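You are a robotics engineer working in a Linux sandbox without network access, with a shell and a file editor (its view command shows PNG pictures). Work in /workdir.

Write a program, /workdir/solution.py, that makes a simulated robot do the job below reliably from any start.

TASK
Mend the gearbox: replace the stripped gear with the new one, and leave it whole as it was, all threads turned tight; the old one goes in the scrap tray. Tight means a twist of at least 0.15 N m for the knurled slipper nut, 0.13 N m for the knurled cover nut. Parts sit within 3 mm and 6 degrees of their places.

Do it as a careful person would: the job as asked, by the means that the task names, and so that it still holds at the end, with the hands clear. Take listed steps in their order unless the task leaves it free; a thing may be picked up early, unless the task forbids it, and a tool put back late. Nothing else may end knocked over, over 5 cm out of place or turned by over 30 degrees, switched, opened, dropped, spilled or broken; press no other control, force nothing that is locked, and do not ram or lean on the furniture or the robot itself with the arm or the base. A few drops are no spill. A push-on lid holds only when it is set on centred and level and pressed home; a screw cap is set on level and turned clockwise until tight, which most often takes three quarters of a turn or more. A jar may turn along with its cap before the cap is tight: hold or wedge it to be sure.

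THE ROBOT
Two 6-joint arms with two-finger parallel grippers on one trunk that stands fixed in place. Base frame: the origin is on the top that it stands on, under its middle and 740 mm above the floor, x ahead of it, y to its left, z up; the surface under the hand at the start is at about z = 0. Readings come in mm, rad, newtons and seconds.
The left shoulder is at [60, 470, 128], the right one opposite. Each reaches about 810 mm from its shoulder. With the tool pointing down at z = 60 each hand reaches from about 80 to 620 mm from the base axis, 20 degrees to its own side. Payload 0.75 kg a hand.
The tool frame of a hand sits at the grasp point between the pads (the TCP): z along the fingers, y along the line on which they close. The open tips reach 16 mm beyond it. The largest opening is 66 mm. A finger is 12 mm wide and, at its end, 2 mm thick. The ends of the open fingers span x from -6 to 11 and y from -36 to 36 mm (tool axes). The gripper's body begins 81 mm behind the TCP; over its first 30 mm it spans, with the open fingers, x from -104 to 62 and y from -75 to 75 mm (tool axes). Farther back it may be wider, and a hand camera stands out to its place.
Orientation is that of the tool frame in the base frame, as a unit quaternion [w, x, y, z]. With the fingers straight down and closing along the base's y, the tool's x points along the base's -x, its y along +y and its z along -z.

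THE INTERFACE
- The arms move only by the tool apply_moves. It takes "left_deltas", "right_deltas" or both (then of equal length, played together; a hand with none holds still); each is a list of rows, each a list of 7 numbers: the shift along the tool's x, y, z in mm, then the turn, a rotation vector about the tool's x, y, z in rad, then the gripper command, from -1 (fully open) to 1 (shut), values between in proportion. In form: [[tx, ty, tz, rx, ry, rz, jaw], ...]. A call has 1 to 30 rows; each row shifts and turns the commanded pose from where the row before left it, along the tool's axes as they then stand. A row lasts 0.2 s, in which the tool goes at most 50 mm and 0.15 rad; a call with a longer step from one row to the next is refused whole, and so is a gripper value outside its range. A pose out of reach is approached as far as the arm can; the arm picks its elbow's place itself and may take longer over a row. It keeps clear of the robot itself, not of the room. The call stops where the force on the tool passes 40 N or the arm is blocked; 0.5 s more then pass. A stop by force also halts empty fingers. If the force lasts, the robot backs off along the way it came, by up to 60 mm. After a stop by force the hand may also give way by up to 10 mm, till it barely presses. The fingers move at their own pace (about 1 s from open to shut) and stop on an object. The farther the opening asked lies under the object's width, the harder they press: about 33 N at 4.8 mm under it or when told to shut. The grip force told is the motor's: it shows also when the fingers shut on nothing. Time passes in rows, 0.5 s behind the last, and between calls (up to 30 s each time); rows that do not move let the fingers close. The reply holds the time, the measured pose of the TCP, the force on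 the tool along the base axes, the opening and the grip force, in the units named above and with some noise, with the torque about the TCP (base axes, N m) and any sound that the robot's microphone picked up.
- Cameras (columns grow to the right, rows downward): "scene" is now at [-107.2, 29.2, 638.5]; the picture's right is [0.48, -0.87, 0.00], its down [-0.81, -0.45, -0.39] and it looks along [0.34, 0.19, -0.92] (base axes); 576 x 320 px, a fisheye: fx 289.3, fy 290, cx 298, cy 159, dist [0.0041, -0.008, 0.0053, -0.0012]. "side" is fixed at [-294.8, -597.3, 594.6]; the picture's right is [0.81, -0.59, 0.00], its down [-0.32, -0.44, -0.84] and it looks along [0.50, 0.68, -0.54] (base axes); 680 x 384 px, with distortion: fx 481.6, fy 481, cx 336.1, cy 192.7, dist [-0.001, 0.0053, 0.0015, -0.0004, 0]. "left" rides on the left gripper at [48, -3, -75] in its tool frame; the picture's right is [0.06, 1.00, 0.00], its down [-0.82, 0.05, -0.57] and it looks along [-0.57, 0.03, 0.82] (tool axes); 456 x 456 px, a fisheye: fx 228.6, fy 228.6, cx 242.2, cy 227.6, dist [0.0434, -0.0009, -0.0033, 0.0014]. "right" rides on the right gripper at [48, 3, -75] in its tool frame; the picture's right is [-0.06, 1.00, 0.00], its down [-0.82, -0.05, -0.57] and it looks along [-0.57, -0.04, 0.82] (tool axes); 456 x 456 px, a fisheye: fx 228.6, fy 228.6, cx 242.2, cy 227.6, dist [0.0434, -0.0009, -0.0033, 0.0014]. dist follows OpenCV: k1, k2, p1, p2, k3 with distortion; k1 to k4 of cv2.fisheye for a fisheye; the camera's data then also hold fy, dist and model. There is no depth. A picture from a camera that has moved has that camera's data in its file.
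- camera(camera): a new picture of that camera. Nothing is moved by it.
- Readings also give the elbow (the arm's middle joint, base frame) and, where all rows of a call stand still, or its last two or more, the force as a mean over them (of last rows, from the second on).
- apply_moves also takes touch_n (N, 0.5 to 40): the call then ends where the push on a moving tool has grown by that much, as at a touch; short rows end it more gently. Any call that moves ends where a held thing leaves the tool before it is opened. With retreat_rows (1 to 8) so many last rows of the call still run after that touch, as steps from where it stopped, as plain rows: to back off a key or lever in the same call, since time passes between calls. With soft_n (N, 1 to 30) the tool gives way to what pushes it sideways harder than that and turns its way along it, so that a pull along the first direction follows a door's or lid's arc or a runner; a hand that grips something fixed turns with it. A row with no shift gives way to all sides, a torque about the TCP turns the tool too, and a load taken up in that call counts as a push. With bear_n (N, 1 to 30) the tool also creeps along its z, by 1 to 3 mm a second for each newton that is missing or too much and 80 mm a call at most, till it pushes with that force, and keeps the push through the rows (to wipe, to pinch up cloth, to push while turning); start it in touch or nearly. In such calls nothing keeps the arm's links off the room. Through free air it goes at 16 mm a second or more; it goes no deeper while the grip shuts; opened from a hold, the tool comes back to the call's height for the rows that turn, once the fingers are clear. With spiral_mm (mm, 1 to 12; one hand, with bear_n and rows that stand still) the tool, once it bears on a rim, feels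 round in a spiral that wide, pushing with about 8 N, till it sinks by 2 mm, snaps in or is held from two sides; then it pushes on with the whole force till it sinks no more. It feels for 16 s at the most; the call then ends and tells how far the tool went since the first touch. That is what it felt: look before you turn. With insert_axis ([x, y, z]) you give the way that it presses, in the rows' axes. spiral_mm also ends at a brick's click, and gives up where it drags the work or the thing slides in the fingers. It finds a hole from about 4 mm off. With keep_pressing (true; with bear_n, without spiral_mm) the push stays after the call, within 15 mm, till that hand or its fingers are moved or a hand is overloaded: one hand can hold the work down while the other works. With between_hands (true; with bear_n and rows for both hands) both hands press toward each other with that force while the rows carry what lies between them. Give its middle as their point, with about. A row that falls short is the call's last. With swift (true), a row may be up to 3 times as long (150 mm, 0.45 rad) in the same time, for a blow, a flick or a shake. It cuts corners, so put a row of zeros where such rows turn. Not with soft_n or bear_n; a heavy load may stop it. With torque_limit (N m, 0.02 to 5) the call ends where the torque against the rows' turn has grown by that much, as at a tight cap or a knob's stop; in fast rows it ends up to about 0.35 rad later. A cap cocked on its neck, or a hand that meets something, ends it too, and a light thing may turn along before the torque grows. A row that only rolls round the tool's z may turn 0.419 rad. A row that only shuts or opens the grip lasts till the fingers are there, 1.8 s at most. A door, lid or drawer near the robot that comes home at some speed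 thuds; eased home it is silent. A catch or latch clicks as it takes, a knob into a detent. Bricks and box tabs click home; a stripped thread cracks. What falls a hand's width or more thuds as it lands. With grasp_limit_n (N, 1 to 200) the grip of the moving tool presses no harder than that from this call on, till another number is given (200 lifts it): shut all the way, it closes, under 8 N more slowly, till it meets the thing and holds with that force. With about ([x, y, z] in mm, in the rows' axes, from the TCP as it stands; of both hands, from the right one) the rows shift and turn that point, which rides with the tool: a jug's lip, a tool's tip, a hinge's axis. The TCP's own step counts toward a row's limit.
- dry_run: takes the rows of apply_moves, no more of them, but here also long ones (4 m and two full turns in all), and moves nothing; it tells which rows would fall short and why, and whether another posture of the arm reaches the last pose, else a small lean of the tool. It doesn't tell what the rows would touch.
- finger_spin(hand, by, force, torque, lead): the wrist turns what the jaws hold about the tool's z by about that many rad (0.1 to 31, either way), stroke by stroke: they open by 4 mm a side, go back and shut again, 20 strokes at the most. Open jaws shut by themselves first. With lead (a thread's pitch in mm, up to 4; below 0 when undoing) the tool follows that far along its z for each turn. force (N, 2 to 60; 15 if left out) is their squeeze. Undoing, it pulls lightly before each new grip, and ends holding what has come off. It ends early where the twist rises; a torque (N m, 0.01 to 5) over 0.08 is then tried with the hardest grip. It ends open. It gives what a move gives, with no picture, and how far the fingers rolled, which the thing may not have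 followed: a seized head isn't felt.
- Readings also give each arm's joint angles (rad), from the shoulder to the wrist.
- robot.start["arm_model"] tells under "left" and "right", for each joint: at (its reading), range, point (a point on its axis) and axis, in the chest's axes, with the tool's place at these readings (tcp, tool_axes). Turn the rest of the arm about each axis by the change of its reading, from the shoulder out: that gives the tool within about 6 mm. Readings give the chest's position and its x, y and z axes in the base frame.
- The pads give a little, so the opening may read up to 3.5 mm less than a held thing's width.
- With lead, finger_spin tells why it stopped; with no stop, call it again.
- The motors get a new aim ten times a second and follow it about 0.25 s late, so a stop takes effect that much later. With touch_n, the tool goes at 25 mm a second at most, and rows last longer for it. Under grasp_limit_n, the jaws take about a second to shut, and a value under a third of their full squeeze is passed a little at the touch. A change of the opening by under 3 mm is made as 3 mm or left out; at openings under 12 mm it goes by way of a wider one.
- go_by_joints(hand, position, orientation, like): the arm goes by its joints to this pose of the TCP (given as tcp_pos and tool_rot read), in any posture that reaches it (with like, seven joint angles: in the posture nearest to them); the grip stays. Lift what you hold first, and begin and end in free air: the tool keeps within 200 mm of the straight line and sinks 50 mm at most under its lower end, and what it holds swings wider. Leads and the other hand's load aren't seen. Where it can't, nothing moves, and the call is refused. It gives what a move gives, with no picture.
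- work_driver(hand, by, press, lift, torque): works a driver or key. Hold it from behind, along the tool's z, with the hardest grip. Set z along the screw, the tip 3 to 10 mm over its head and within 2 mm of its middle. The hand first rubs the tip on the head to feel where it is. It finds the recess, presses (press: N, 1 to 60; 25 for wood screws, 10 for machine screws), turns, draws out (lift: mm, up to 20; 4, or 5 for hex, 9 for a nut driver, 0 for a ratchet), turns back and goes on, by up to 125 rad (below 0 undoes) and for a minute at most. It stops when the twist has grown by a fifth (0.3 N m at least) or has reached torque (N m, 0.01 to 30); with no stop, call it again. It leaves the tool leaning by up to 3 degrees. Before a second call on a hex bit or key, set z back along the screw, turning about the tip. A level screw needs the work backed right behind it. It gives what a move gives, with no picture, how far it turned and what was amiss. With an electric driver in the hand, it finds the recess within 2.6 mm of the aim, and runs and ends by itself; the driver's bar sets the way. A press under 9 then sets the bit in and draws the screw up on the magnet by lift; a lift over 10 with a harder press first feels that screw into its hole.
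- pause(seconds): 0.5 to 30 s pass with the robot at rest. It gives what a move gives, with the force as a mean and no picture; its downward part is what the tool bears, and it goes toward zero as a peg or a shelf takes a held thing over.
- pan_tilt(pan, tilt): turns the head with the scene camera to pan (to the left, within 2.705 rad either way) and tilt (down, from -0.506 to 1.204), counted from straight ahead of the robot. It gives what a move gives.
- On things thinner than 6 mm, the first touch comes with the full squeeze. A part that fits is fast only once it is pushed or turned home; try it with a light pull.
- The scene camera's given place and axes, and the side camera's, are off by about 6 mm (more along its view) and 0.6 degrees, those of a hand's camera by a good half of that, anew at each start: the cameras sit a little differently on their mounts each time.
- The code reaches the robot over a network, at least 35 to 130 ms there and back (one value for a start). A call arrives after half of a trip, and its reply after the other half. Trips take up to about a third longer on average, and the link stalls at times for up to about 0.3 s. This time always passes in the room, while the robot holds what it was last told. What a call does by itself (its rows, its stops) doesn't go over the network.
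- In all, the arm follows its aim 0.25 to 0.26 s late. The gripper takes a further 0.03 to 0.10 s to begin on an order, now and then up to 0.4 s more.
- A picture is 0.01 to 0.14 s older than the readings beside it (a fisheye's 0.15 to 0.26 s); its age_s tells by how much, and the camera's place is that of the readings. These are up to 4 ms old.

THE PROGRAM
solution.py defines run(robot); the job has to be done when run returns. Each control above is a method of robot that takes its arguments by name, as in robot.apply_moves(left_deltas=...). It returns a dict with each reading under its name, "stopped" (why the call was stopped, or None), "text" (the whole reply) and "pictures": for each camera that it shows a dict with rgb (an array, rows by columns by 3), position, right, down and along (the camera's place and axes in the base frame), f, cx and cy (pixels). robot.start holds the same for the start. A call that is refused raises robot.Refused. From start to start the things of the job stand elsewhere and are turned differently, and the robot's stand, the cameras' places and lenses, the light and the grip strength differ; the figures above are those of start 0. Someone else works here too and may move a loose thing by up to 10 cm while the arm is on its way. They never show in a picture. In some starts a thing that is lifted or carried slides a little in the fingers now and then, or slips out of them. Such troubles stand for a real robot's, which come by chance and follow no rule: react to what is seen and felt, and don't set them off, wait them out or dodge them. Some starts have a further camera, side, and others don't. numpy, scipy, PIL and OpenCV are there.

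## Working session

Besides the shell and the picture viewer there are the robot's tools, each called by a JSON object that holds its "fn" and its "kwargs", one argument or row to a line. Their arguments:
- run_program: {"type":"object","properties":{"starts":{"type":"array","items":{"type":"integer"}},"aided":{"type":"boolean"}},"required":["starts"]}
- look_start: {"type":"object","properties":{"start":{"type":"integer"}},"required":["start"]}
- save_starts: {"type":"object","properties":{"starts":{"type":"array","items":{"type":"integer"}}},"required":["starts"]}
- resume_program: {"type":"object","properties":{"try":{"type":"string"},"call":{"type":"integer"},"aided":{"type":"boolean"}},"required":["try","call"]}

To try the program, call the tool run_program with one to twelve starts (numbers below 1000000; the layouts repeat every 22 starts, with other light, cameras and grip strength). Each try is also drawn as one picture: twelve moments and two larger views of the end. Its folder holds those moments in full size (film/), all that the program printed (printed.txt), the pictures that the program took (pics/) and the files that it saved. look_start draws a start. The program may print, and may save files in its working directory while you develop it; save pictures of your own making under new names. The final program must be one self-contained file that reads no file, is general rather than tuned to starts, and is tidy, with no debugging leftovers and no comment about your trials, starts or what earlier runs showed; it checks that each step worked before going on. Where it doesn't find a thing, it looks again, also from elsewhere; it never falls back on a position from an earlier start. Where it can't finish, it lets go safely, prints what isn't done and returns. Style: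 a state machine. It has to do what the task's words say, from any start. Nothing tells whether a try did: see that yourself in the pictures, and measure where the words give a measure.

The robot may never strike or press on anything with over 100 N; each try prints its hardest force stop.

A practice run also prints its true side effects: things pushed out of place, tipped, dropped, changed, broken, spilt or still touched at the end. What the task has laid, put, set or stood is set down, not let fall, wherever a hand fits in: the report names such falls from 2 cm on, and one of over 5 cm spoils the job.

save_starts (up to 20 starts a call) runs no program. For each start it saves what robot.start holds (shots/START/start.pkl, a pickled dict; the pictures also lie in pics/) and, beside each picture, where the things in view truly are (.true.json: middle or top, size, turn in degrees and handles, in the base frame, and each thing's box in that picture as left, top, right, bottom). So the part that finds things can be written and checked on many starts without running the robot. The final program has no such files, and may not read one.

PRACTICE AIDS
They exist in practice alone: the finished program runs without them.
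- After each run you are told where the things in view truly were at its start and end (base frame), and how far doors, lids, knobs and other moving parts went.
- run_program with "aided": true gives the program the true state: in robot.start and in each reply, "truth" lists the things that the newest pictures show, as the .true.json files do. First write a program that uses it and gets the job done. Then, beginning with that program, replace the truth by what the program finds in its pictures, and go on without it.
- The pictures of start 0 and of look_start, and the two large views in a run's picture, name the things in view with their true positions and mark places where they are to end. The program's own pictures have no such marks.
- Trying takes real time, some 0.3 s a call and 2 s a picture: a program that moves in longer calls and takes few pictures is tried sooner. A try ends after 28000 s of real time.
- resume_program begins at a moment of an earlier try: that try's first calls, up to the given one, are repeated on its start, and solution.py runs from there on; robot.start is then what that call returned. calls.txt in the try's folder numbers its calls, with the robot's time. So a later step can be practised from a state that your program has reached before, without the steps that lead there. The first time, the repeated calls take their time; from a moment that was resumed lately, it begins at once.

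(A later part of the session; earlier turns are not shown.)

```bash
cd /workdir; ls; ls dev dev/src; cat dev/build.sh; wc -l dev/src/*.py dev/*.py; cat dev/src/10_math.py dev/src/20_arm.py
```

```text
dev
pics
runs
shots
solution.py
start0
dev:
ba0.py
build.sh
cam.py
devlib.py
em0.py
fg0.py
fg1.py
fit0.py
fr1.py
fr2.py
fr3.py
fr4.py
fr5.py
fr6.py
fr7.py
fr8.py
kin.py
lay.py
m.py
ov1.py
rep.py
sheet.py
src
x1.py

dev/src:
10_math.py
20_arm.py
30_vision.py
40_models.py
50_survey.py
#!/bin/bash
# build.sh extra files...
cd /workdir/dev; cat src/*.py "$@" > /workdir/solution.py
   76 dev/src/10_math.py
  170 dev/src/20_arm.py
  299 dev/src/30_vision.py
   29 dev/src/40_models.py
   61 dev/src/50_survey.py
   53 dev/ba0.py
   22 dev/cam.py
   39 dev/devlib.py
   34 dev/em0.py
    9 dev/fg0.py
   50 dev/fg1.py
  133 dev/fit0.py
   14 dev/fr1.py
   19 dev/fr2.py
    9 dev/fr3.py
   30 dev/fr4.py
    8 dev/fr5.py
   27 dev/fr6.py
   28 dev/fr7.py
    7 dev/fr8.py
   34 dev/kin.py
   27 dev/lay.py
   17 dev/m.py
   19 dev/ov1.py
   21 dev/rep.py
   15 dev/sheet.py
   76 dev/x1.py
 1326 total
"""Replace the stripped gear of the gearbox with the new one."""
import cv2
import numpy as np
from scipy.ndimage import gaussian_filter, gaussian_filter1d, map_coordinates
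from scipy.optimize import least_squares
from scipy.spatial.transform import Rotation

UP = np.array([0.0, 0.0, 1.0])
DEG = np.pi / 180


class Trouble(Exception):
    """A step did not work."""


# ---------------------------------------------------------------- geometry

def rot(vector):
    return cv2.Rodrigues(np.asarray(vector, float))[0]


def rotvec(matrix):
    return cv2.Rodrigues(np.ascontiguousarray(matrix))[0].ravel()


def wrap(angle):
    return (angle + np.pi) % (2 * np.pi) - np.pi


def nearest_rotation(matrix):
    u, _, vt = np.linalg.svd(matrix)
    return u @ vt


class Pose:
    """A rigid frame: origin p in mm, axes in the columns of R."""

    def __init__(self, p=(0, 0, 0), R=None):
        self.p = np.array(p, float)
        self.R = np.eye(3) if R is None else R

    @staticmethod
    def upright(x, y, z=0.0, yaw=0.0):
        return Pose((x, y, z), rot(UP * yaw))

    def __mul__(self, other):
        return Pose(self.p + self.R @ other.p, self.R @ other.R)

    def __call__(self, points):
        return np.asarray(points, float) @ self.R.T + self.p

    def inv(self):
        return Pose(-self.R.T @ self.p, self.R.T)

    def shifted(self, shift):
        return Pose(self.p + shift, self.R)

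    def nudged(self, step):
        """Shifted by step[:3] and turned about its own origin by step[3:], in the outer axes."""
        return Pose(self.p + step[:3], rot(step[3:]) @ self.R)

    def step_to(self, other):
        return np.r_[other.p - self.p, rotvec(other.R @ self.R.T)]

    @property
    def yaw(self):
        return np.arctan2(self.R[1, 0], self.R[0, 0])

    @property
    def tilt(self):
        return np.arccos(min(1.0, abs(self.R[2, 2])))


def grip_axes(yaw, lean=0.0):
    """Tool axes with the fingers down, leaning about the level line on which they close."""
    return rot(UP * yaw) @ rot((0, lean, 0)) @ np.diag([-1.0, 1.0, -1.0])


# ---------------------------------------------------------------- the arms

JOINTS = [0, 1, 3, 4, 5, 6]
TIP = Pose((2.5, 0, 16))        # the middle between the fingertips, from the TCP
WIDEST = 66.0
BASE_TURN_LIMIT = 1.33          # beyond it the arm would meet the trunk
WRIST_REACH = 596.0


class Arm:
    """One arm. Its poses are those of the fingertips, corrected by the calibration."""

    def __init__(self, robot, side):
        self.robot, self.side = robot, side
        model = robot.start['arm_model'][side]
        chest = np.array(robot.start['chest position'], float)
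        self.home = np.array(model['at'])[JOINTS]
        self.range = np.array(model['range'])[JOINTS]
        self.axes = np.array(model['axis'])[JOINTS]
        self.axes /= np.linalg.norm(self.axes, axis=1)[:, None]
        self.pivots = np.array(model['point'])[JOINTS] + chest
        self.tool = Pose(model['tcp'] + chest, nearest_rotation(np.array(model['tool_axes']).T))
        self.shoulder = self.pivots[1]
        self.sign = np.sign(self.shoulder[1])
        self.offset = np.zeros(6)       # true joint angles less the read ones
        self.mount = None               # the camera's pose from the fingertips
        self.sag = np.zeros(6)          # middle of each joint's dead band
        self.way = np.zeros(6)          # the way each joint was last sent
        self.jaw = -1.0
        self.read(robot.start)
        self.aim, self.sent = self.q.copy(), self.tcp

    # -- kinematics

    def chain(self, q):
        """The TCP's pose at joint angles q, and each joint's axis and pivot."""
        R, t = np.eye(3), np.zeros(3)
        axes, pivots = np.empty((6, 3)), np.empty((6, 3))
        for i, turn in enumerate(q - self.home):
            axes[i], pivots[i] = R @ self.axes[i], R @ self.pivots[i] + t
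            R = R @ rot(self.axes[i] * turn)
            t = pivots[i] - R @ self.pivots[i]
        return Pose(t, R) * self.tool, axes, pivots

    def jacobian(self, q, point=TIP):
        tcp, axes, pivots = self.chain(q)
        pose = tcp * point
        return pose, np.vstack([np.cross(axes, pose.p - pivots).T, axes.T])

    def pose_at(self, q):
        return self.chain(q + self.offset)[0] * TIP

    @property
    def pose(self):
        return self.pose_at(self.q)

    def solve(self, pose, seed=None):
        """Joint readings that put the fingertips at the pose, or None if it is out of reach."""
        wrist = pose((0, 0, -216)) - self.shoulder
        if np.linalg.norm(wrist) > WRIST_REACH + 4:
            return None
        if seed is None:
            q = np.array([np.arctan2(-self.sign * wrist[1], wrist[0]), 0.3, 1.1, 0, 1.7, 0])
            tcp, axes, _ = self.chain(q)
            q[5] = rotvec(pose.R @ tcp.R.T) @ axes[5]
        else:
            q = seed + self.offset
        for _ in range(40):
            at, J = self.jacobian(q)
            step = np.linalg.lstsq(J, at.step_to(pose), rcond=None)[0]
            size = np.abs(step).max()
            q += step * min(1.0, 0.3 / (size + 1e-12))
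            if size < 1e-5:
                q -= self.offset
                return q if q[0] < BASE_TURN_LIMIT and self.within_range(q) else None
        return None

    def within_range(self, q):
        return np.all(q > self.range[:, 0] + 0.03) and np.all(q < self.range[:, 1] - 0.03)

    def read(self, reply):
        """Take in the readings; the TCP's pose refines the rounded joint angles."""
        self.reply = reply
        w, x, y, z = reply[self.side + '_tool_rot']
        self.tcp = Pose(reply[self.side + '_tcp_pos'], Rotation.from_quat([x, y, z, w]).as_matrix())
        q = np.array(reply[self.side + '_joint angles'])[JOINTS]
        at, J = self.jacobian(q, Pose())
        weight = 1 / np.array([0.12] * 3 + [0.001] * 3)
        system = np.vstack([J * weight[:, None], np.eye(6) / 0.0006])
        self.q = q + np.linalg.lstsq(system, np.r_[at.step_to(self.tcp) * weight, np.zeros(6)], rcond=None)[0]
        self.gap = reply[self.side + '_finger_gap']

    # -- motion

    def dead_band(self, q):
        """How far friction keeps each joint behind its aim."""
        reach = np.linalg.norm((self.chain(q)[2][4] - self.shoulder)[:2])
        return np.array([1.8, np.clip(8 + (reach - 300) * 0.025, 7, 14), 5.5, 2.4, 2.4, 1.8]) / 1000

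    def send(self, aims, **options):
        """Play joint aims, one a row. Tells whether all were played."""
        for first in range(0, len(aims), 30):
            rows = []
            for aim in aims[first:first + 30]:
                tcp = self.chain(aim)[0]
                step = self.sent.inv() * tcp
                rows.append([float(v) for v in (*step.p, *rotvec(step.R), self.jaw)])
                self.aim, self.sent = aim, tcp
            self.read(self.robot.apply_moves(**{self.side + '_deltas': rows}, **options))
            if self.reply['stopped'] or 'out of reach' in self.reply['text']:
                self.aim, self.sent = self.q.copy(), self.tcp
                self.way = np.zeros(6)
                return False
        return True

    def follow(self, path, free=True):
        """Run through joint readings, with the aim led by the friction of each joint that moves."""
        start, aims = self.q, []
        last, travel = start, np.zeros(6)
        self.way = np.zeros(6)
        for q in path:
            way = np.where(np.abs(q - last) > 2e-4, np.sign(q - last), 0)
            travel = np.where(way * self.way < 0, 0, travel) + np.abs(q - last)
            self.way = np.where(way != 0, way, self.way)
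            aim = q + self.sag + self.way * self.dead_band(q)
            last = np.where(way != 0, q, last)
            aims.append(aim)
        done = self.send(aims + [aim] * (3 if np.abs(path[-1] - start).max() > 0.02 else 2))
        if done and free:
            lag = self.aim - self.q - self.way * self.dead_band(self.q)
            self.sag += (lag - self.sag) * np.where(travel > 2e-4, np.clip(0.5 + 2 * travel.max(), 0, 1), 0)
        return done

    def line(self, targets, step, turn=0.13):
        """Joint readings along straight lines through the target poses."""
        path, at, q = [], self.pose, self.q
        for target in targets:
            way = at.step_to(target)
            count = int(max(1, np.linalg.norm(way[:3]) / step + 0.999, np.linalg.norm(way[3:]) / turn + 0.999))
            for i in range(count):
                q = self.solve(at.nudged(way * (i + 1) / count), q)
                if q is None:
                    raise Trouble(f'the {self.side} hand cannot reach {np.round(target.p)}')
                path.append(q)
            at = target
        return path

    def move(self, *targets, step=30.0, free=True):
        return self.follow(self.line(targets, step), free)

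    def settle(self, target, within=0.3, tries=4):
        """Work off what is left of the way to the target; the wrist only if it is plainly off."""
        for _ in range(tries):
            at, J = self.jacobian(self.q + self.offset)
            miss = at.step_to(target)
            if np.linalg.norm(miss[:3]) < within and np.linalg.norm(miss[3:]) < 0.012:
                break
            step = np.linalg.solve(J, miss)
            step[3:] *= np.abs(step[3:]) > 0.006
            step[:3] = np.linalg.solve(J[:3, :3], miss[:3] - J[:3, 3:] @ step[3:])
            step[:3] *= np.abs(step[:3]) * np.linalg.norm(J[:3, :3], axis=0) > within / 2.5
            self.follow([self.q + step])
        return np.linalg.norm(self.pose.p - target.p)

    def set_gap(self, gap, force=None):
        """Open or shut the fingers to a gap; with a force, they press no harder."""
        self.jaw = float(np.clip(1 - 2 * gap / WIDEST, -1, 1))
        self.send([self.aim], **({} if force is None else {'grasp_limit_n': force}))
```

```bash
cd /workdir; cat dev/src/30_vision.py dev/src/40_models.py
```

```text
# ---------------------------------------------------------------- pictures

FINGER = np.array([[12.4, 18.6, -38], [4.85, 2, 0], [4.85, 0, 0], [-4.85, 0, 0], [-21.6, 4.6, -46]])


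def finger_outline(gap, side):
    return (FINGER + (0, gap / 2, 0)) * (1, side, 1)


class Shot:
    """A picture, with the camera's pose and colour channels in which the things stand out."""

    def __init__(self, picture):
        self.rgb = picture['rgb']
        self.focal = np.array([picture['f'], picture.get('fy', picture['f'])])
        self.centre = np.array([picture['cx'], picture['cy']])
        self.dist = picture['dist']
        axes = np.array([picture['right'], picture['down'], picture['along']], float).T
        self.camera = Pose(picture['position'], nearest_rotation(axes))
        self.size = np.array(self.rgb.shape[1::-1])
        self.masked = np.zeros(self.rgb.shape[:2], np.uint8)
        self.channels = {}

    def channel(self, name):
        if name not in self.channels:
            r, g, b = np.moveaxis(self.rgb.astype(np.float32), 2, 0)
            grey = (r + g + b) / 3
            self.channels[name] = {
                'light': lambda: np.log(grey + 12),
                'dark': lambda: -np.log(grey + 12),
                'black': lambda: -grey / 100,
                'blue': lambda: (b - r) / (grey + 25),
                'yellow': lambda: (r - b) / (grey + 25) * 1.3,
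                'red': lambda: (r - g) / (grey + 25),
                'green': lambda: (g - (r + b) / 2) / (grey + 25) * 1.5}[name]()
        return self.channels[name]

    def lens(self, points):
        """Pixels of points given in the camera's axes."""
        radius = np.hypot(points[..., 0], points[..., 1]) + 1e-9
        angle = np.arctan2(radius, points[..., 2])
        bent = angle * np.polyval([*self.dist[::-1], 1], angle ** 2)
        return points[..., :2] * (bent / radius)[..., None] * self.focal + self.centre

    def project(self, points):
        return self.lens(self.camera.inv()(points))

    def on_level(self, pixels, z):
        """Where the rays through the pixels meet the level z."""
        flat = (np.asarray(pixels, float) - self.centre) / self.focal
        bent = np.linalg.norm(flat, axis=-1, keepdims=True) + 1e-9
        angle = bent
        for _ in range(5):
            angle = bent / np.polyval([*self.dist[::-1], 1], angle ** 2)
        rays = np.concatenate([flat / bent * np.sin(angle), np.cos(angle)], -1) @ self.camera.R.T
        return self.camera.p + rays * ((z - self.camera.p[2]) / np.minimum(rays[..., 2:], -1e-3))

    def mask_hand(self, mount, gap):
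        """Mask what the fingers and the lens's rim hide."""
        width, height = self.size
        rows, columns = np.mgrid[:height, :width]
        masked = (np.hypot(columns - self.centre[0], rows - self.centre[1]) > 255) | (rows > 385)
        masked = masked.astype(np.uint8)
        for side, border in ((-1, 0), (1, width)):
            corners = finger_outline(gap, side)
            corners[4] += (corners[4] - corners[3]) * 0.15
            dense = np.vstack([np.linspace(a, b, 6) for a, b in zip(corners, corners[1:])])
            line = self.lens(mount.inv()(dense))
            polygon = np.vstack([[border, line[0, 1] - 10], line, [line[-1, 0], height], [border, height]])
            cv2.fillPoly(masked, [np.round(polygon).astype(np.int32)], 1)
        self.masked = cv2.dilate(masked, cv2.getStructuringElement(cv2.MORPH_ELLIPSE, (7, 7)))

    def shows(self, pixels):
        inside = np.all((pixels > 5) & (pixels < self.size - 6), axis=-1)
        index = np.clip(np.round(pixels).astype(int), 0, self.size - 1)
        return inside & (self.masked[index[..., 1], index[..., 0]] == 0)

    def find_edges(self, channel, pixels, normals, reach):
        """The steepest fall of the channel along each normal: its pixel and a weight."""
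        steps = np.arange(-reach - 2, reach + 2.01, 0.5)
        across = normals[:, ::-1] * (-1, 1)
        grid = (pixels[:, None, None] + normals[:, None, None] * steps[:, None, None]
                + across[:, None, None] * np.array([-1.2, 0, 1.2])[:, None])
        values = map_coordinates(self.channel(channel), [grid[..., 1], grid[..., 0]], order=1, mode='nearest')
        fall = -2 * gaussian_filter1d(values.mean(2), 1.6, axis=1, order=1, mode='nearest')
        peak = (fall >= np.roll(fall, 1, 1)) & (fall >= np.roll(fall, -1, 1)) & (np.abs(steps) <= reach)
        score = np.minimum(fall, 0.25) * peak * np.exp(-0.6 * (steps / reach) ** 2)
        best, row = np.clip(score.argmax(1), 1, len(steps) - 2), np.arange(len(pixels))
        before, top, after = fall[row, best - 1], fall[row, best], fall[row, best + 1]
        finer = np.clip(0.5 * (before - after) / np.minimum(before - 2 * top + after, -1e-9), -1, 1)
        found = pixels + normals * (steps[best] + finer / 2)[:, None]
        return found, np.clip((top - 0.012) / 0.04, 0, 1) * peak[row, best]


class Prism:
    """An upright convex piece of a thing. Its rim is looked for as a fall of one channel outward.

    rim: 'outline' (far top and near foot), 'top', 'far', 'near' or None. A hole hides nothing.
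    """

    def __init__(self, outline, foot, top, channel=None, rim=None, solid=True):
        self.points, self.normals = outline
        self.foot, self.top, self.channel, self.rim, self.solid = foot, top, channel, rim, solid
        self.faces = np.vstack([np.c_[self.normals, np.zeros(len(self.normals))], UP, -UP])
        self.depths = np.r_[(self.points * self.normals).sum(1), top, -foot]

    def edge(self, eye):
        """Rim points that are seen from the eye, and their outward normals."""
        near = ((eye[:2] - self.points) * self.normals).sum(1) > 0
        z = np.where(near & (self.rim != 'top'), self.foot, self.top)
        keep = {'far': ~near, 'near': near}.get(self.rim, np.ones(len(z), bool))
        return np.c_[self.points, z][keep], self.faces[:-2][keep]

    def hides(self, eye, points, margin):
        room = self.depths + margin - self.faces @ eye
        rate = (points - eye) @ self.faces.T
        with np.errstate(all='ignore'):
            at = room / rate
        enter = np.maximum(np.where(rate < 0, at, 0).max(1), 0)
        leave = np.where(rate > 0, at, 1).min(1)
        return enter < np.minimum(leave, 1 - (2 * margin + 0.5) / np.linalg.norm(points - eye, axis=1))


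def circle(radius, x=0.0, y=0.0, count=36):
    angles = (np.arange(count) + 0.5) * 2 * np.pi / count
    normals = np.c_[np.cos(angles), np.sin(angles)]
    return normals * radius + (x, y), normals


def rectangle(length, width, corner=0.0, x=0.0):
    points, normals = [], []
    for side in (1, -1):
        for along in np.linspace(-0.47, 0.47, 16):
            points.append((x + along * (length - 2 * corner), side * width / 2))
            normals.append((0.0, side))
        for along in np.linspace(-0.45, 0.45, 10):
            points.append((x + side * length / 2, along * (width - 2 * corner)))
            normals.append((side, 0.0))
    return np.array(points), np.array(normals)


def egg(x0, r0, x1, r1):
    """The hull of two circles on the x axis."""
    split = np.arccos((r0 - r1) / (x1 - x0))
    large, small = np.linspace(split, 2 * np.pi - split, 26), np.linspace(-split, split, 10)
    angles = np.r_[large, small, [split] * 9, [-split] * 9]
    share = np.r_[[0] * 26, [1] * 10, np.linspace(0.1, 0.9, 9), np.linspace(0.1, 0.9, 9)]
    normals = np.c_[np.cos(angles), np.sin(angles)]
    return normals * (r0 + (r1 - r0) * share)[:, None] + np.c_[x0 + (x1 - x0) * share, 0 * share], normals


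class Edges:
    """Rim points of a model as a shot should show them, and where it does show them."""

    def __init__(self, shot, model, pose, others=()):
        self.shot = shot
        to_camera = shot.camera.inv() * pose
        eye = to_camera.inv().p
        points, normals, channels = [np.zeros((0, 3))], [np.zeros((0, 3))], []
        for prism in model:
            if prism.rim is None:
                continue
            rim, outward = prism.edge(eye)
            seen = shot.shows(shot.lens(to_camera(rim)))
            for other in model:
                if other is not prism and other.solid and seen.any():
                    seen &= ~other.hides(eye, rim, 0.6)
            for blocker, place in others:
                back = place.inv()
                for other in blocker:
                    if other.solid and seen.any():
                        seen &= ~other.hides(back(shot.camera.p), back(pose(rim)), 1.2)
            points.append(rim[seen])
            normals.append(outward[seen])
            channels += [prism.channel] * seen.sum()
        self.points, outward, self.channels = np.vstack(points), np.vstack(normals), np.array(channels)
        self.pixels = shot.lens(to_camera(self.points))
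        along = shot.lens(to_camera(self.points + 0.2 * np.cross(UP, outward))) - self.pixels
        out = shot.lens(to_camera(self.points + 0.2 * outward)) - self.pixels
        self.normals = along[:, ::-1] * (1, -1) / np.linalg.norm(along, axis=1)[:, None]
        self.normals *= np.sign((self.normals * out).sum(1))[:, None]
        self.found, self.weights = self.pixels.copy(), np.zeros(len(self.points))

    def match(self, reach):
        for channel in set(self.channels):
            own = self.channels == channel
            self.found[own], self.weights[own] = self.shot.find_edges(
                channel, self.pixels[own], self.normals[own], reach)
        return self

    def misses(self, to_camera):
        return ((self.shot.lens(to_camera(self.points)) - self.found) * self.normals).sum(1)

    def scores(self, pixels):
        """How well the picture's edges back each of many sets of pixels for the points."""
        index = np.clip(np.round(pixels).astype(int), 0, self.shot.size - 1)
        total = np.zeros(len(pixels))
        for channel in set(self.channels):
            own = self.channels == channel
            dx, dy = (gaussian_filter(self.shot.channel(channel), 1.6, order=order) * (self.shot.masked == 0)
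                      for order in ((0, 1), (1, 0)))
            x, y = index[:, own, 0], index[:, own, 1]
            fall = -dx[y, x] * self.normals[own, 0] - dy[y, x] * self.normals[own, 1]
            total += np.clip(fall, 0, 0.06).sum(1)
        return total


class Fit:
    """The pose of a model that best matches a shot, near a guess.

    spread: how far each of the six freedoms may be off the guess (mm, rad; in the base axes).
    """

    def __init__(self, shot, model, guess, spread, others=(), reaches=(6, 4, 2.5, 2), start=None):
        spread = np.asarray(spread, float)
        state = guess.step_to(start) / spread if start else np.zeros(6)
        back = shot.camera.inv()
        self.pose, self.good, self.count = start or guess, 0, 0
        for reach in reaches:
            edges = self.edges = Edges(shot, model, self.pose, others).match(reach)
            if len(edges.points) < 6:
                return
            for _ in range(4):
                def misses(x):
                    return edges.misses(back * guess.nudged(x * spread))
                miss = misses(state)
                slope = np.stack([(misses(state + unit) - miss) / 1e-3 for unit in np.eye(6) * 1e-3], 1)
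                weight = edges.weights / (1 + (miss / (0.25 * reach)) ** 2) / (0.5 * reach) ** 2
                information = slope.T @ (slope * weight[:, None]) + np.eye(6)
                state = state - np.linalg.solve(information, slope.T @ (weight * miss) + state)
            self.pose = guess.nudged(state * spread)
        self.good = int(((np.abs(edges.misses(back * self.pose)) < 0.9) & (edges.weights > 0.3)).sum())
        self.count = len(edges.points)
        self.doubt = np.sqrt(np.diag(np.linalg.inv(information))) * spread

    @property
    def share(self):
        return self.good / max(self.count, 1)


def search(shot, model, guess, shift, turn=0.0, others=(), step=1.5):
    """The best of a grid of level shifts and turns of the guess."""
    edges = Edges(shot, model, guess, others)
    if len(edges.points) < 6:
        return guess
    shifts = np.arange(-(shift // step), shift // step + 1) * step
    shifts = np.array([(x, y, 0) for x in shifts for y in shifts])
    best = (-1, None)
    turns = np.arange(-(turn // (1.5 * DEG)), turn // (1.5 * DEG) + 1) * 1.5 * DEG
    pixels = [shot.project(guess.nudged(np.r_[0, 0, 0, 0, 0, a])(edges.points) + shifts[:, None]) for a in turns]
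    best = int(edges.scores(np.concatenate(pixels)).argmax())
    return guess.nudged(np.r_[shifts[best % len(shifts)], 0, 0, turns[best // len(shifts)]])


def fit_fingers(shots, mount):
    """The camera's pose from the fingertips, by the fingers' outlines in shots with their gaps."""
    spread = np.array([4, 4, 5] + [0.35 * DEG] * 3)

    def samples(gap):
        points, tangents = [], []
        for side in (1, -1):
            corners = finger_outline(gap, side)
            for i, shares in ((0, np.linspace(0.2, 0.9, 10)), (2, np.linspace(0.25, 0.8, 5)),
                              (3, np.linspace(0.06, 1, 14))):
                run = corners[i + 1] - corners[i]
                points.append(corners[i] + run * shares[:, None])
                tangents.append(np.tile(run * side, (len(shares), 1)))
        return np.vstack(points), np.vstack(tangents)

    def outline(shot, gap, camera):
        points, tangents = samples(gap)
        pixels = shot.lens(camera.inv()(points))
        along = shot.lens(camera.inv()(points + 0.01 * tangents)) - pixels
        return points, pixels, along[:, ::-1] * (-1, 1) / np.linalg.norm(along, axis=1)[:, None]

    grid = np.mgrid[-8:8.1:1, -8:8.1:1, -14:14.1:2].reshape(3, -1).T @ mount.R.T
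    total = 0
    for shot, gap in shots[:3]:
        points, _, normals = outline(shot, gap, mount)
        pixels = shot.lens(mount.inv()(points - grid[:, None]))
        dark = shot.channel('black')
        inner, outer = (map_coordinates(dark, (pixels + s * normals)[..., ::-1].transpose(2, 0, 1), order=1)
                        for s in (-2, 2))
        total = total + np.clip(inner - outer, 0, 0.5).sum(1)
    state = np.r_[grid[total.argmax()], 0, 0, 0] / spread
    for reach in (4, 2, 2):
        matches = []
        for shot, gap in shots:
            points, pixels, normals = outline(shot, gap, mount.nudged(state * spread))
            matches.append((shot, points, normals, *shot.find_edges('black', pixels, normals, reach)))

        def misses(x):
            back = mount.nudged(x * spread).inv()
            return np.concatenate([((shot.lens(back(points)) - found) * normals).sum(1) * weights
                                   for shot, points, normals, found, weights in matches] + [0.3 * x])
        state = least_squares(misses, state, loss='cauchy', f_scale=0.25 * reach).x
    return mount.nudged(state * spread)


# ---------------------------------------------------------------- the things

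STUD_X = 56.0       # the cover's stud, from the shaft along the gearbox

CASE = [
    Prism(rectangle(175, 101, x=-3), 4, 10, 'dark', 'outline', solid=False),
    Prism(egg(0, 35.8, 55.5, 18.1), 62.8, 66, 'blue', 'outline'),
    Prism(circle(7, -52, count=16), 56, 76.7, 'light', 'top'),
    Prism(circle(3.9, -52, count=12), 56, 76.7, 'dark', 'top', solid=False),
    Prism(circle(33, -45), 8, 56),
    Prism(egg(-3, 24, 42, 22), 8, 60)]
COVER = [
    Prism(egg(0, 33.4, 56, 15.6), 0, 33, 'light', 'top'),
    Prism(circle(14.6), 33, 72, 'light', 'top')]
COVER_NUT = [Prism(circle(9.5, count=24), 0, 13, 'blue', 'outline')]
BOARD = [Prism(rectangle(181, 121), 2, 6, 'yellow', 'outline', solid=False)]
TRAY = [Prism(rectangle(148.6, 109.4, 14), 23, 24.5, 'red', 'far'),
        Prism(rectangle(147, 106.8, 14), 3.8, 5, 'red', 'near', solid=False)]


def placed(model, x, z):
    """The model's pieces moved along x and up."""
    return [Prism((p.points + (x, 0), p.normals), p.foot + z, p.top + z, p.channel, p.rim, p.solid)
            for p in model]


WHOLE = CASE + placed(COVER, 0, 66) + placed(COVER_NUT, STUD_X, 99)
```

```bash
cd /workdir; cat dev/src/50_survey.py dev/devlib.py dev/x1.py dev/m.py
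```

```text
# ---------------------------------------------------------------- calibration

class Survey:
    """Finds the arms' joint offsets and the fixed things' places from many hand pictures."""

    def __init__(self, arms, places, models):
        self.arms, self.places, self.models = arms, places, models
        self.first = dict(places)
        self.views = []

    def add(self, arm, shot):
        rough = sum(view[0] is arm for view in self.views) < 2
        self.views.append((arm, arm.q.copy(), shot, {}))
        for name, model in self.models.items():
            guess = self.places[name]
            others = [(self.models[n], self.places[n]) for n in self.models if n != name]
            if len(Edges(shot, model, guess, others).points) < 30:
                continue
            start = search(shot, model, guess, 45 if rough else 18, (9 if rough else 5) * DEG, others, 3)
            fit = Fit(shot, model, start, [6, 6, 12] + [4 * DEG] * 3, others, (8, 5, 3, 2))
            if fit.share > 0.55 and fit.good > 22:
                self.views[-1][3][name] = fit.edges
        self.solve()
        return bool(self.views[-1][3])

    def refine(self):
        for arm, q, shot, seen in self.views:
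            shot.camera = arm.pose_at(q) * arm.mount
            for name in seen:
                others = [(self.models[n], self.places[n]) for n in self.models if n != name]
                seen[name] = Edges(shot, self.models[name], self.places[name], others).match(3)
        return self.solve()

    def solve(self):
        names = list(self.places)

        def unpack(x):
            offsets = {arm: x[6 * i:6 * i + 6] / 100 for i, arm in enumerate(self.arms)}
            rest = x[6 * len(self.arms):].reshape(-1, 3)
            return offsets, {name: self.first[name].nudged(np.array([dx, dy, 0, 0, 0, turn / 100]))
                             for name, (dx, dy, turn) in zip(names, rest)}

        def misses(x):
            offsets, places = unpack(x)
            parts = [x / prior]
            for arm, q, _, seen in self.views:
                back = (arm.chain(q + offsets[arm])[0] * TIP * arm.mount).inv()
                parts += [edges.misses(back * places[name]) * edges.weights / 3 for name, edges in seen.items()]
            return np.concatenate(parts)

        prior = np.array([3, 3, 3, 10, 10, 10] * len(self.arms) + [30, 30, 15] * len(names), float)
        x = np.concatenate([arm.offset * 100 for arm in self.arms]
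                           + [self.first[n].step_to(self.places[n])[[0, 1, 5]] * (1, 1, 100) for n in names])
        result = least_squares(misses, x, loss='soft_l1', f_scale=0.4, max_nfev=12)
        offsets, places = unpack(result.x)
        self.places.update(places)
        for arm in self.arms:
            arm.offset = offsets[arm]
        return 3 * np.median(np.abs(result.fun[len(x):])) if len(result.fun) > len(x) else np.inf


# ---- development helpers
import pickle, os, time
np.set_printoptions(linewidth=200, suppress=True, precision=2)
class Proxy:
    def __init__(s, robot):
        s.r = robot; s.start = robot.start; s.Refused = robot.Refused; s.n = 0; s.log = [('start', {}, robot.start)]; s.truth = {}; s.note(robot.start)
    def note(s, r):
        for t in r.get('truth', []) or []:
            if 'centre' in t: s.truth[t['name']] = t
    def __getattr__(s, name):
        def call(**k):
            r = getattr(s.r, name)(**k); s.n += 1; s.note(r)
            s.log.append((name, k, {a: b for a, b in r.items() if a != 'pictures'}))
            if r.get('stopped') or 'out of reach' in r['text'] or 'sound' in r['text']: print('  !!', s.n, name, r.get('stopped'), [l for l in r['text'].split('\n') if not l.startswith(('left', 'right', 'chest', 'head', 'time'))])
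            return r
        return call
class Pk(pickle.Pickler):
    def persistent_id(s, o): return 'robot' if isinstance(o, Proxy) else None
    def reducer_override(s, o):
        if isinstance(o, type) and o.__module__ == Pose.__module__: return (eval, ('__import__("builtins").CLS["%s"]' % o.__name__,))
        return NotImplemented
def dump(o, fn):
    with open(fn, 'wb') as f: Pk(f).dump(o)
def undump(fn, robot=None):
    import builtins; builtins.CLS = globals()
    class Up(pickle.Unpickler):
        def persistent_load(s, i): return robot
    return Up(open(fn, 'rb')).load()
def overlay(shot, edges, sc=2):
    im = cv2.resize(shot.rgb, None, fx=sc, fy=sc, interpolation=cv2.INTER_CUBIC)
    for e in edges:
        for u, f, w in zip(e.pixels, e.found, e.weights):
            cv2.circle(im, tuple(((u + .5) * sc * 16 - 8).astype(int)), 17, (0, 255, 0) if w > .3 and np.linalg.norm(u - f) < .9 else (255, 0, 255), -1, cv2.LINE_AA, 4)
    return im
def saveim(fn, im): cv2.imwrite(fn, np.ascontiguousarray(im[..., ::-1]))
def tpose(t, dx=0): 
    return Pose.upright(*t['centre'][:2], 0, t['yaw'] * DEG) * Pose((dx, 0, 0))
class X: pass
def shoot(S, arm, tag=''):
    time.sleep(0.2)
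    shot = Shot(arm.robot.camera(camera=arm.side)['pictures'][arm.side])
    if arm.mount is None: arm.mount = (arm.tcp * TIP).inv() * shot.camera
    shot.camera = arm.pose * arm.mount; shot.mask_hand(arm.mount, arm.gap)
    shot.q = arm.q.copy(); shot.side = arm.side; shot.gap = arm.gap; shot.tag = tag; shot.n = arm.robot.n; shot.truth = dict(arm.robot.truth)
    S.shots.append(shot)
    return shot
def natural(arm, p): return np.arctan2(p[1] - arm.shoulder[1], p[0] - arm.shoulder[0])
def reachable(arm, p, R):
    p = np.array(p, float)
    for i in range(30):
        q = arm.solve(Pose(p, R))
        if q is not None and q[0] < 1.27 and np.linalg.norm(Pose(p, R)((0, 0, -216)) - arm.shoulder) < 575: return Pose(p, R)
        p = p + [3 if p[0] < 280 else -4, arm.sign * 8, 0]
    raise Trouble('no view')
def rest(arm):
    arm.move(Pose([arm.pose.p[0], arm.pose.p[1], max(arm.pose.p[2], 180)], arm.pose.R), Pose([230 if arm.pose.p[0] < 300 else 330, arm.sign * 330, 200], grip_axes(natural(arm, [260, arm.sign * 330]))))
def checkpoint(S, name):
    for s in S.shots: s.channels = {}
    S.n = S.robot.n; dump(S, name + '.pkl'); pickle.dump(S.robot.log, open('log.pkl', 'wb')); print('checkpoint', name, S.robot.n, S.robot.log[-1][2].get('time'))
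def calibrate(robot):
    S = X(); S.robot = robot; S.shots = []; T = robot.truth
    S.arms = arms = [Arm(robot, 'left'), Arm(robot, 'right')]
    S.places = dict(case=tpose(T['gearbox case'], 3), board=tpose(T['ribbed board']), tray=tpose(T['scrap tray']))
    sv = Survey(arms, S.places, dict(case=WHOLE, board=BOARD, tray=TRAY))
    famA = S.places['case'].p[0] < 300
    for a in arms:
        p = a.pose.p
        a.move(Pose([p[0] - 60 if famA else p[0] + 20, p[1], max(p[2], 250)], a.pose.R)); rest(a)
    for a in arms:
        own = min(('board', 'tray'), key=lambda n: -a.sign * S.places[n].p[1]); P = S.places[own].p; G = S.places['case'].p
        fs = []
        for gap in (66, 30):
            a.set_gap(gap); fs.append((shoot(S, a, 'fingers'), a.gap))
        m0 = a.mount; a.mount = fit_fingers(fs, a.mount); print(a.side, 'mount', m0.step_to(a.mount) * [1, 1, 1, 57, 57, 57]); a.set_gap(66)
        for c, z, yaw, lean in ((P, 150, -.6, 0), (P, 110, .9, 0), (G, 200, 1.2, 0), (G, 175, 0, .25), (G, 175, -1.2, 0), (G, 175, -2.3, 0), (G, 165, -.5, -.25), (G, 165, .6, 0)):
            t = reachable(a, [c[0], c[1], z], grip_axes(natural(a, c) + a.sign * -yaw, lean))
            up = Pose([*a.pose.p[:2], 190], a.pose.R)
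            a.move(*([up] if a.pose.p[2] < 140 else []), t); e = a.pose.step_to(t)
            t0 = time.process_time(); ok = sv.add(a, shoot(S, a, 'survey'))
            if 0: print(a.side, 'miss', e * [1, 1, 1, 1e3, 1e3, 1e3], 'sag', a.sag * 1e3, {k: len(v.points) for k, v in sv.views[-1][3].items()}, a.offset / DEG, round(time.process_time() - t0, 1))
        rest(a)
    print('median', sv.refine(), sv.refine(), [a.offset / DEG for a in arms])
    for k, n, dx in (('case', 'gearbox case', 3), ('board', 'ribbed board', 0), ('tray', 'scrap tray', 0)): print(k, tpose(T[n], dx).step_to(S.places[k]) * [1, 1, 1, 57, 57, 57])
    checkpoint(S, 'cal')
    return S

def look_case(S, arm, model, others=(), tag='case'):
    shot = shoot(S, arm, tag); g = S.places['case']
    top = Pose((0, 0, 100)); m = placed(model, 0, -100)
    f = Fit(shot, m, g * top, [4, 4, 1.5, .3 * DEG, .3 * DEG, 2 * DEG], others)
    new = Pose.upright(*f.pose.p[:2], f.pose.p[2] - 100, f.pose.yaw)
    print('look', arm.side, g.step_to(new)[[0, 1, 2, 5]] * [1, 1, 1, 57], 'z', round(new.p[2], 2), 'tilt', round(f.pose.tilt / DEG, 2), f.good, f.count)
    saveim(f'fit_{shot.n:03d}.png', overlay(shot, [f.edges]))
    S.places['case'] = new
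    return shot
def goto(arm, t, step=30, within=.7):
    arm.move(t, step=step); e0 = arm.pose.step_to(t); n = arm.robot.n
    e = arm.settle(t, within); print('  goto', t.p, 'first', e0[:3], 'then', round(e, 2), 'calls', arm.robot.n - n)
def brief(r): return ' | '.join(l for l in r['text'].split('\n') if not l.startswith(('left', 'right', 'chest', 'head')))
def show(arm):
    r = arm.reply; h = arm.side
    print('   at', arm.pose.p, 'yaw', round(arm.pose.yaw, 2), 'F', r[h + '_force'], 'T', r[h + '_torque'], 'gap', arm.gap, r[h + '_finger_force'])
def spin(arm, **k):
    r = arm.robot.finger_spin(hand=arm.side, **k); arm.read(r); arm.aim, arm.sent = arm.q.copy(), arm.tcp; arm.way *= 0
    arm.jaw = 1 if r[arm.side + '_finger_force'] > 3 else 1 - 2 * arm.gap / 66
    print('spin', k, brief(r)); show(arm)
    return r

def arc(arm, p, y0, y1, lean=0, rise=0, free=True):
    n = int(abs(y1 - y0) / .14 + 1); path = []; q = arm.q
    for i in range(1, n + 1):
        R = grip_axes(y0 + (y1 - y0) * i / n, lean); q = arm.solve(Pose(p + UP * rise * i / n + R[:, 0] * 1.0, R), q); path.append(q)
    return arm.follow(path, free)
def run(robot):
    robot = Proxy(robot); S = calibrate(robot); a = S.arms[1]
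    y0 = natural(a, S.places['case'].p) - 1.3; R = grip_axes(y0)
    N = lambda z: Pose(S.places['case']((STUD_X, 0, z)) + R[:, 0], R)
    a.set_gap(32); a.move(N(170)); goto(a, N(130)); look_case(S, a, WHOLE)
    goto(a, N(102.5), 5); shoot(S, a, 'at nut'); checkpoint(S, 'atnut')
    P = S.places['case']((STUD_X, 0, 102.5))
    for i in range(12):
        a.set_gap(0, 20); show(a)
        arc(a, P, y0, y0 + .3, free=False); show(a)
        arc(a, P, y0 + .3, y0 + 2.6, rise=.4, free=False); show(a); z0 = a.pose.p[2]
        t = a.pose; a.move(t.shifted(UP * 6), step=3, free=False); show(a)
        shoot(S, a, 'spun'); print(i, 'rise', a.pose.p[2] - z0, robot.truth['knurled cover nut'])
        if a.pose.p[2] - z0 > 3: break
        a.move(t, free=False); a.set_gap(30); P = P + UP * .4
        arc(a, P, y0 + 2.6, y0); a.settle(Pose(P + R[:, 0], R), .8, 2)
    checkpoint(S, 'spun')
```

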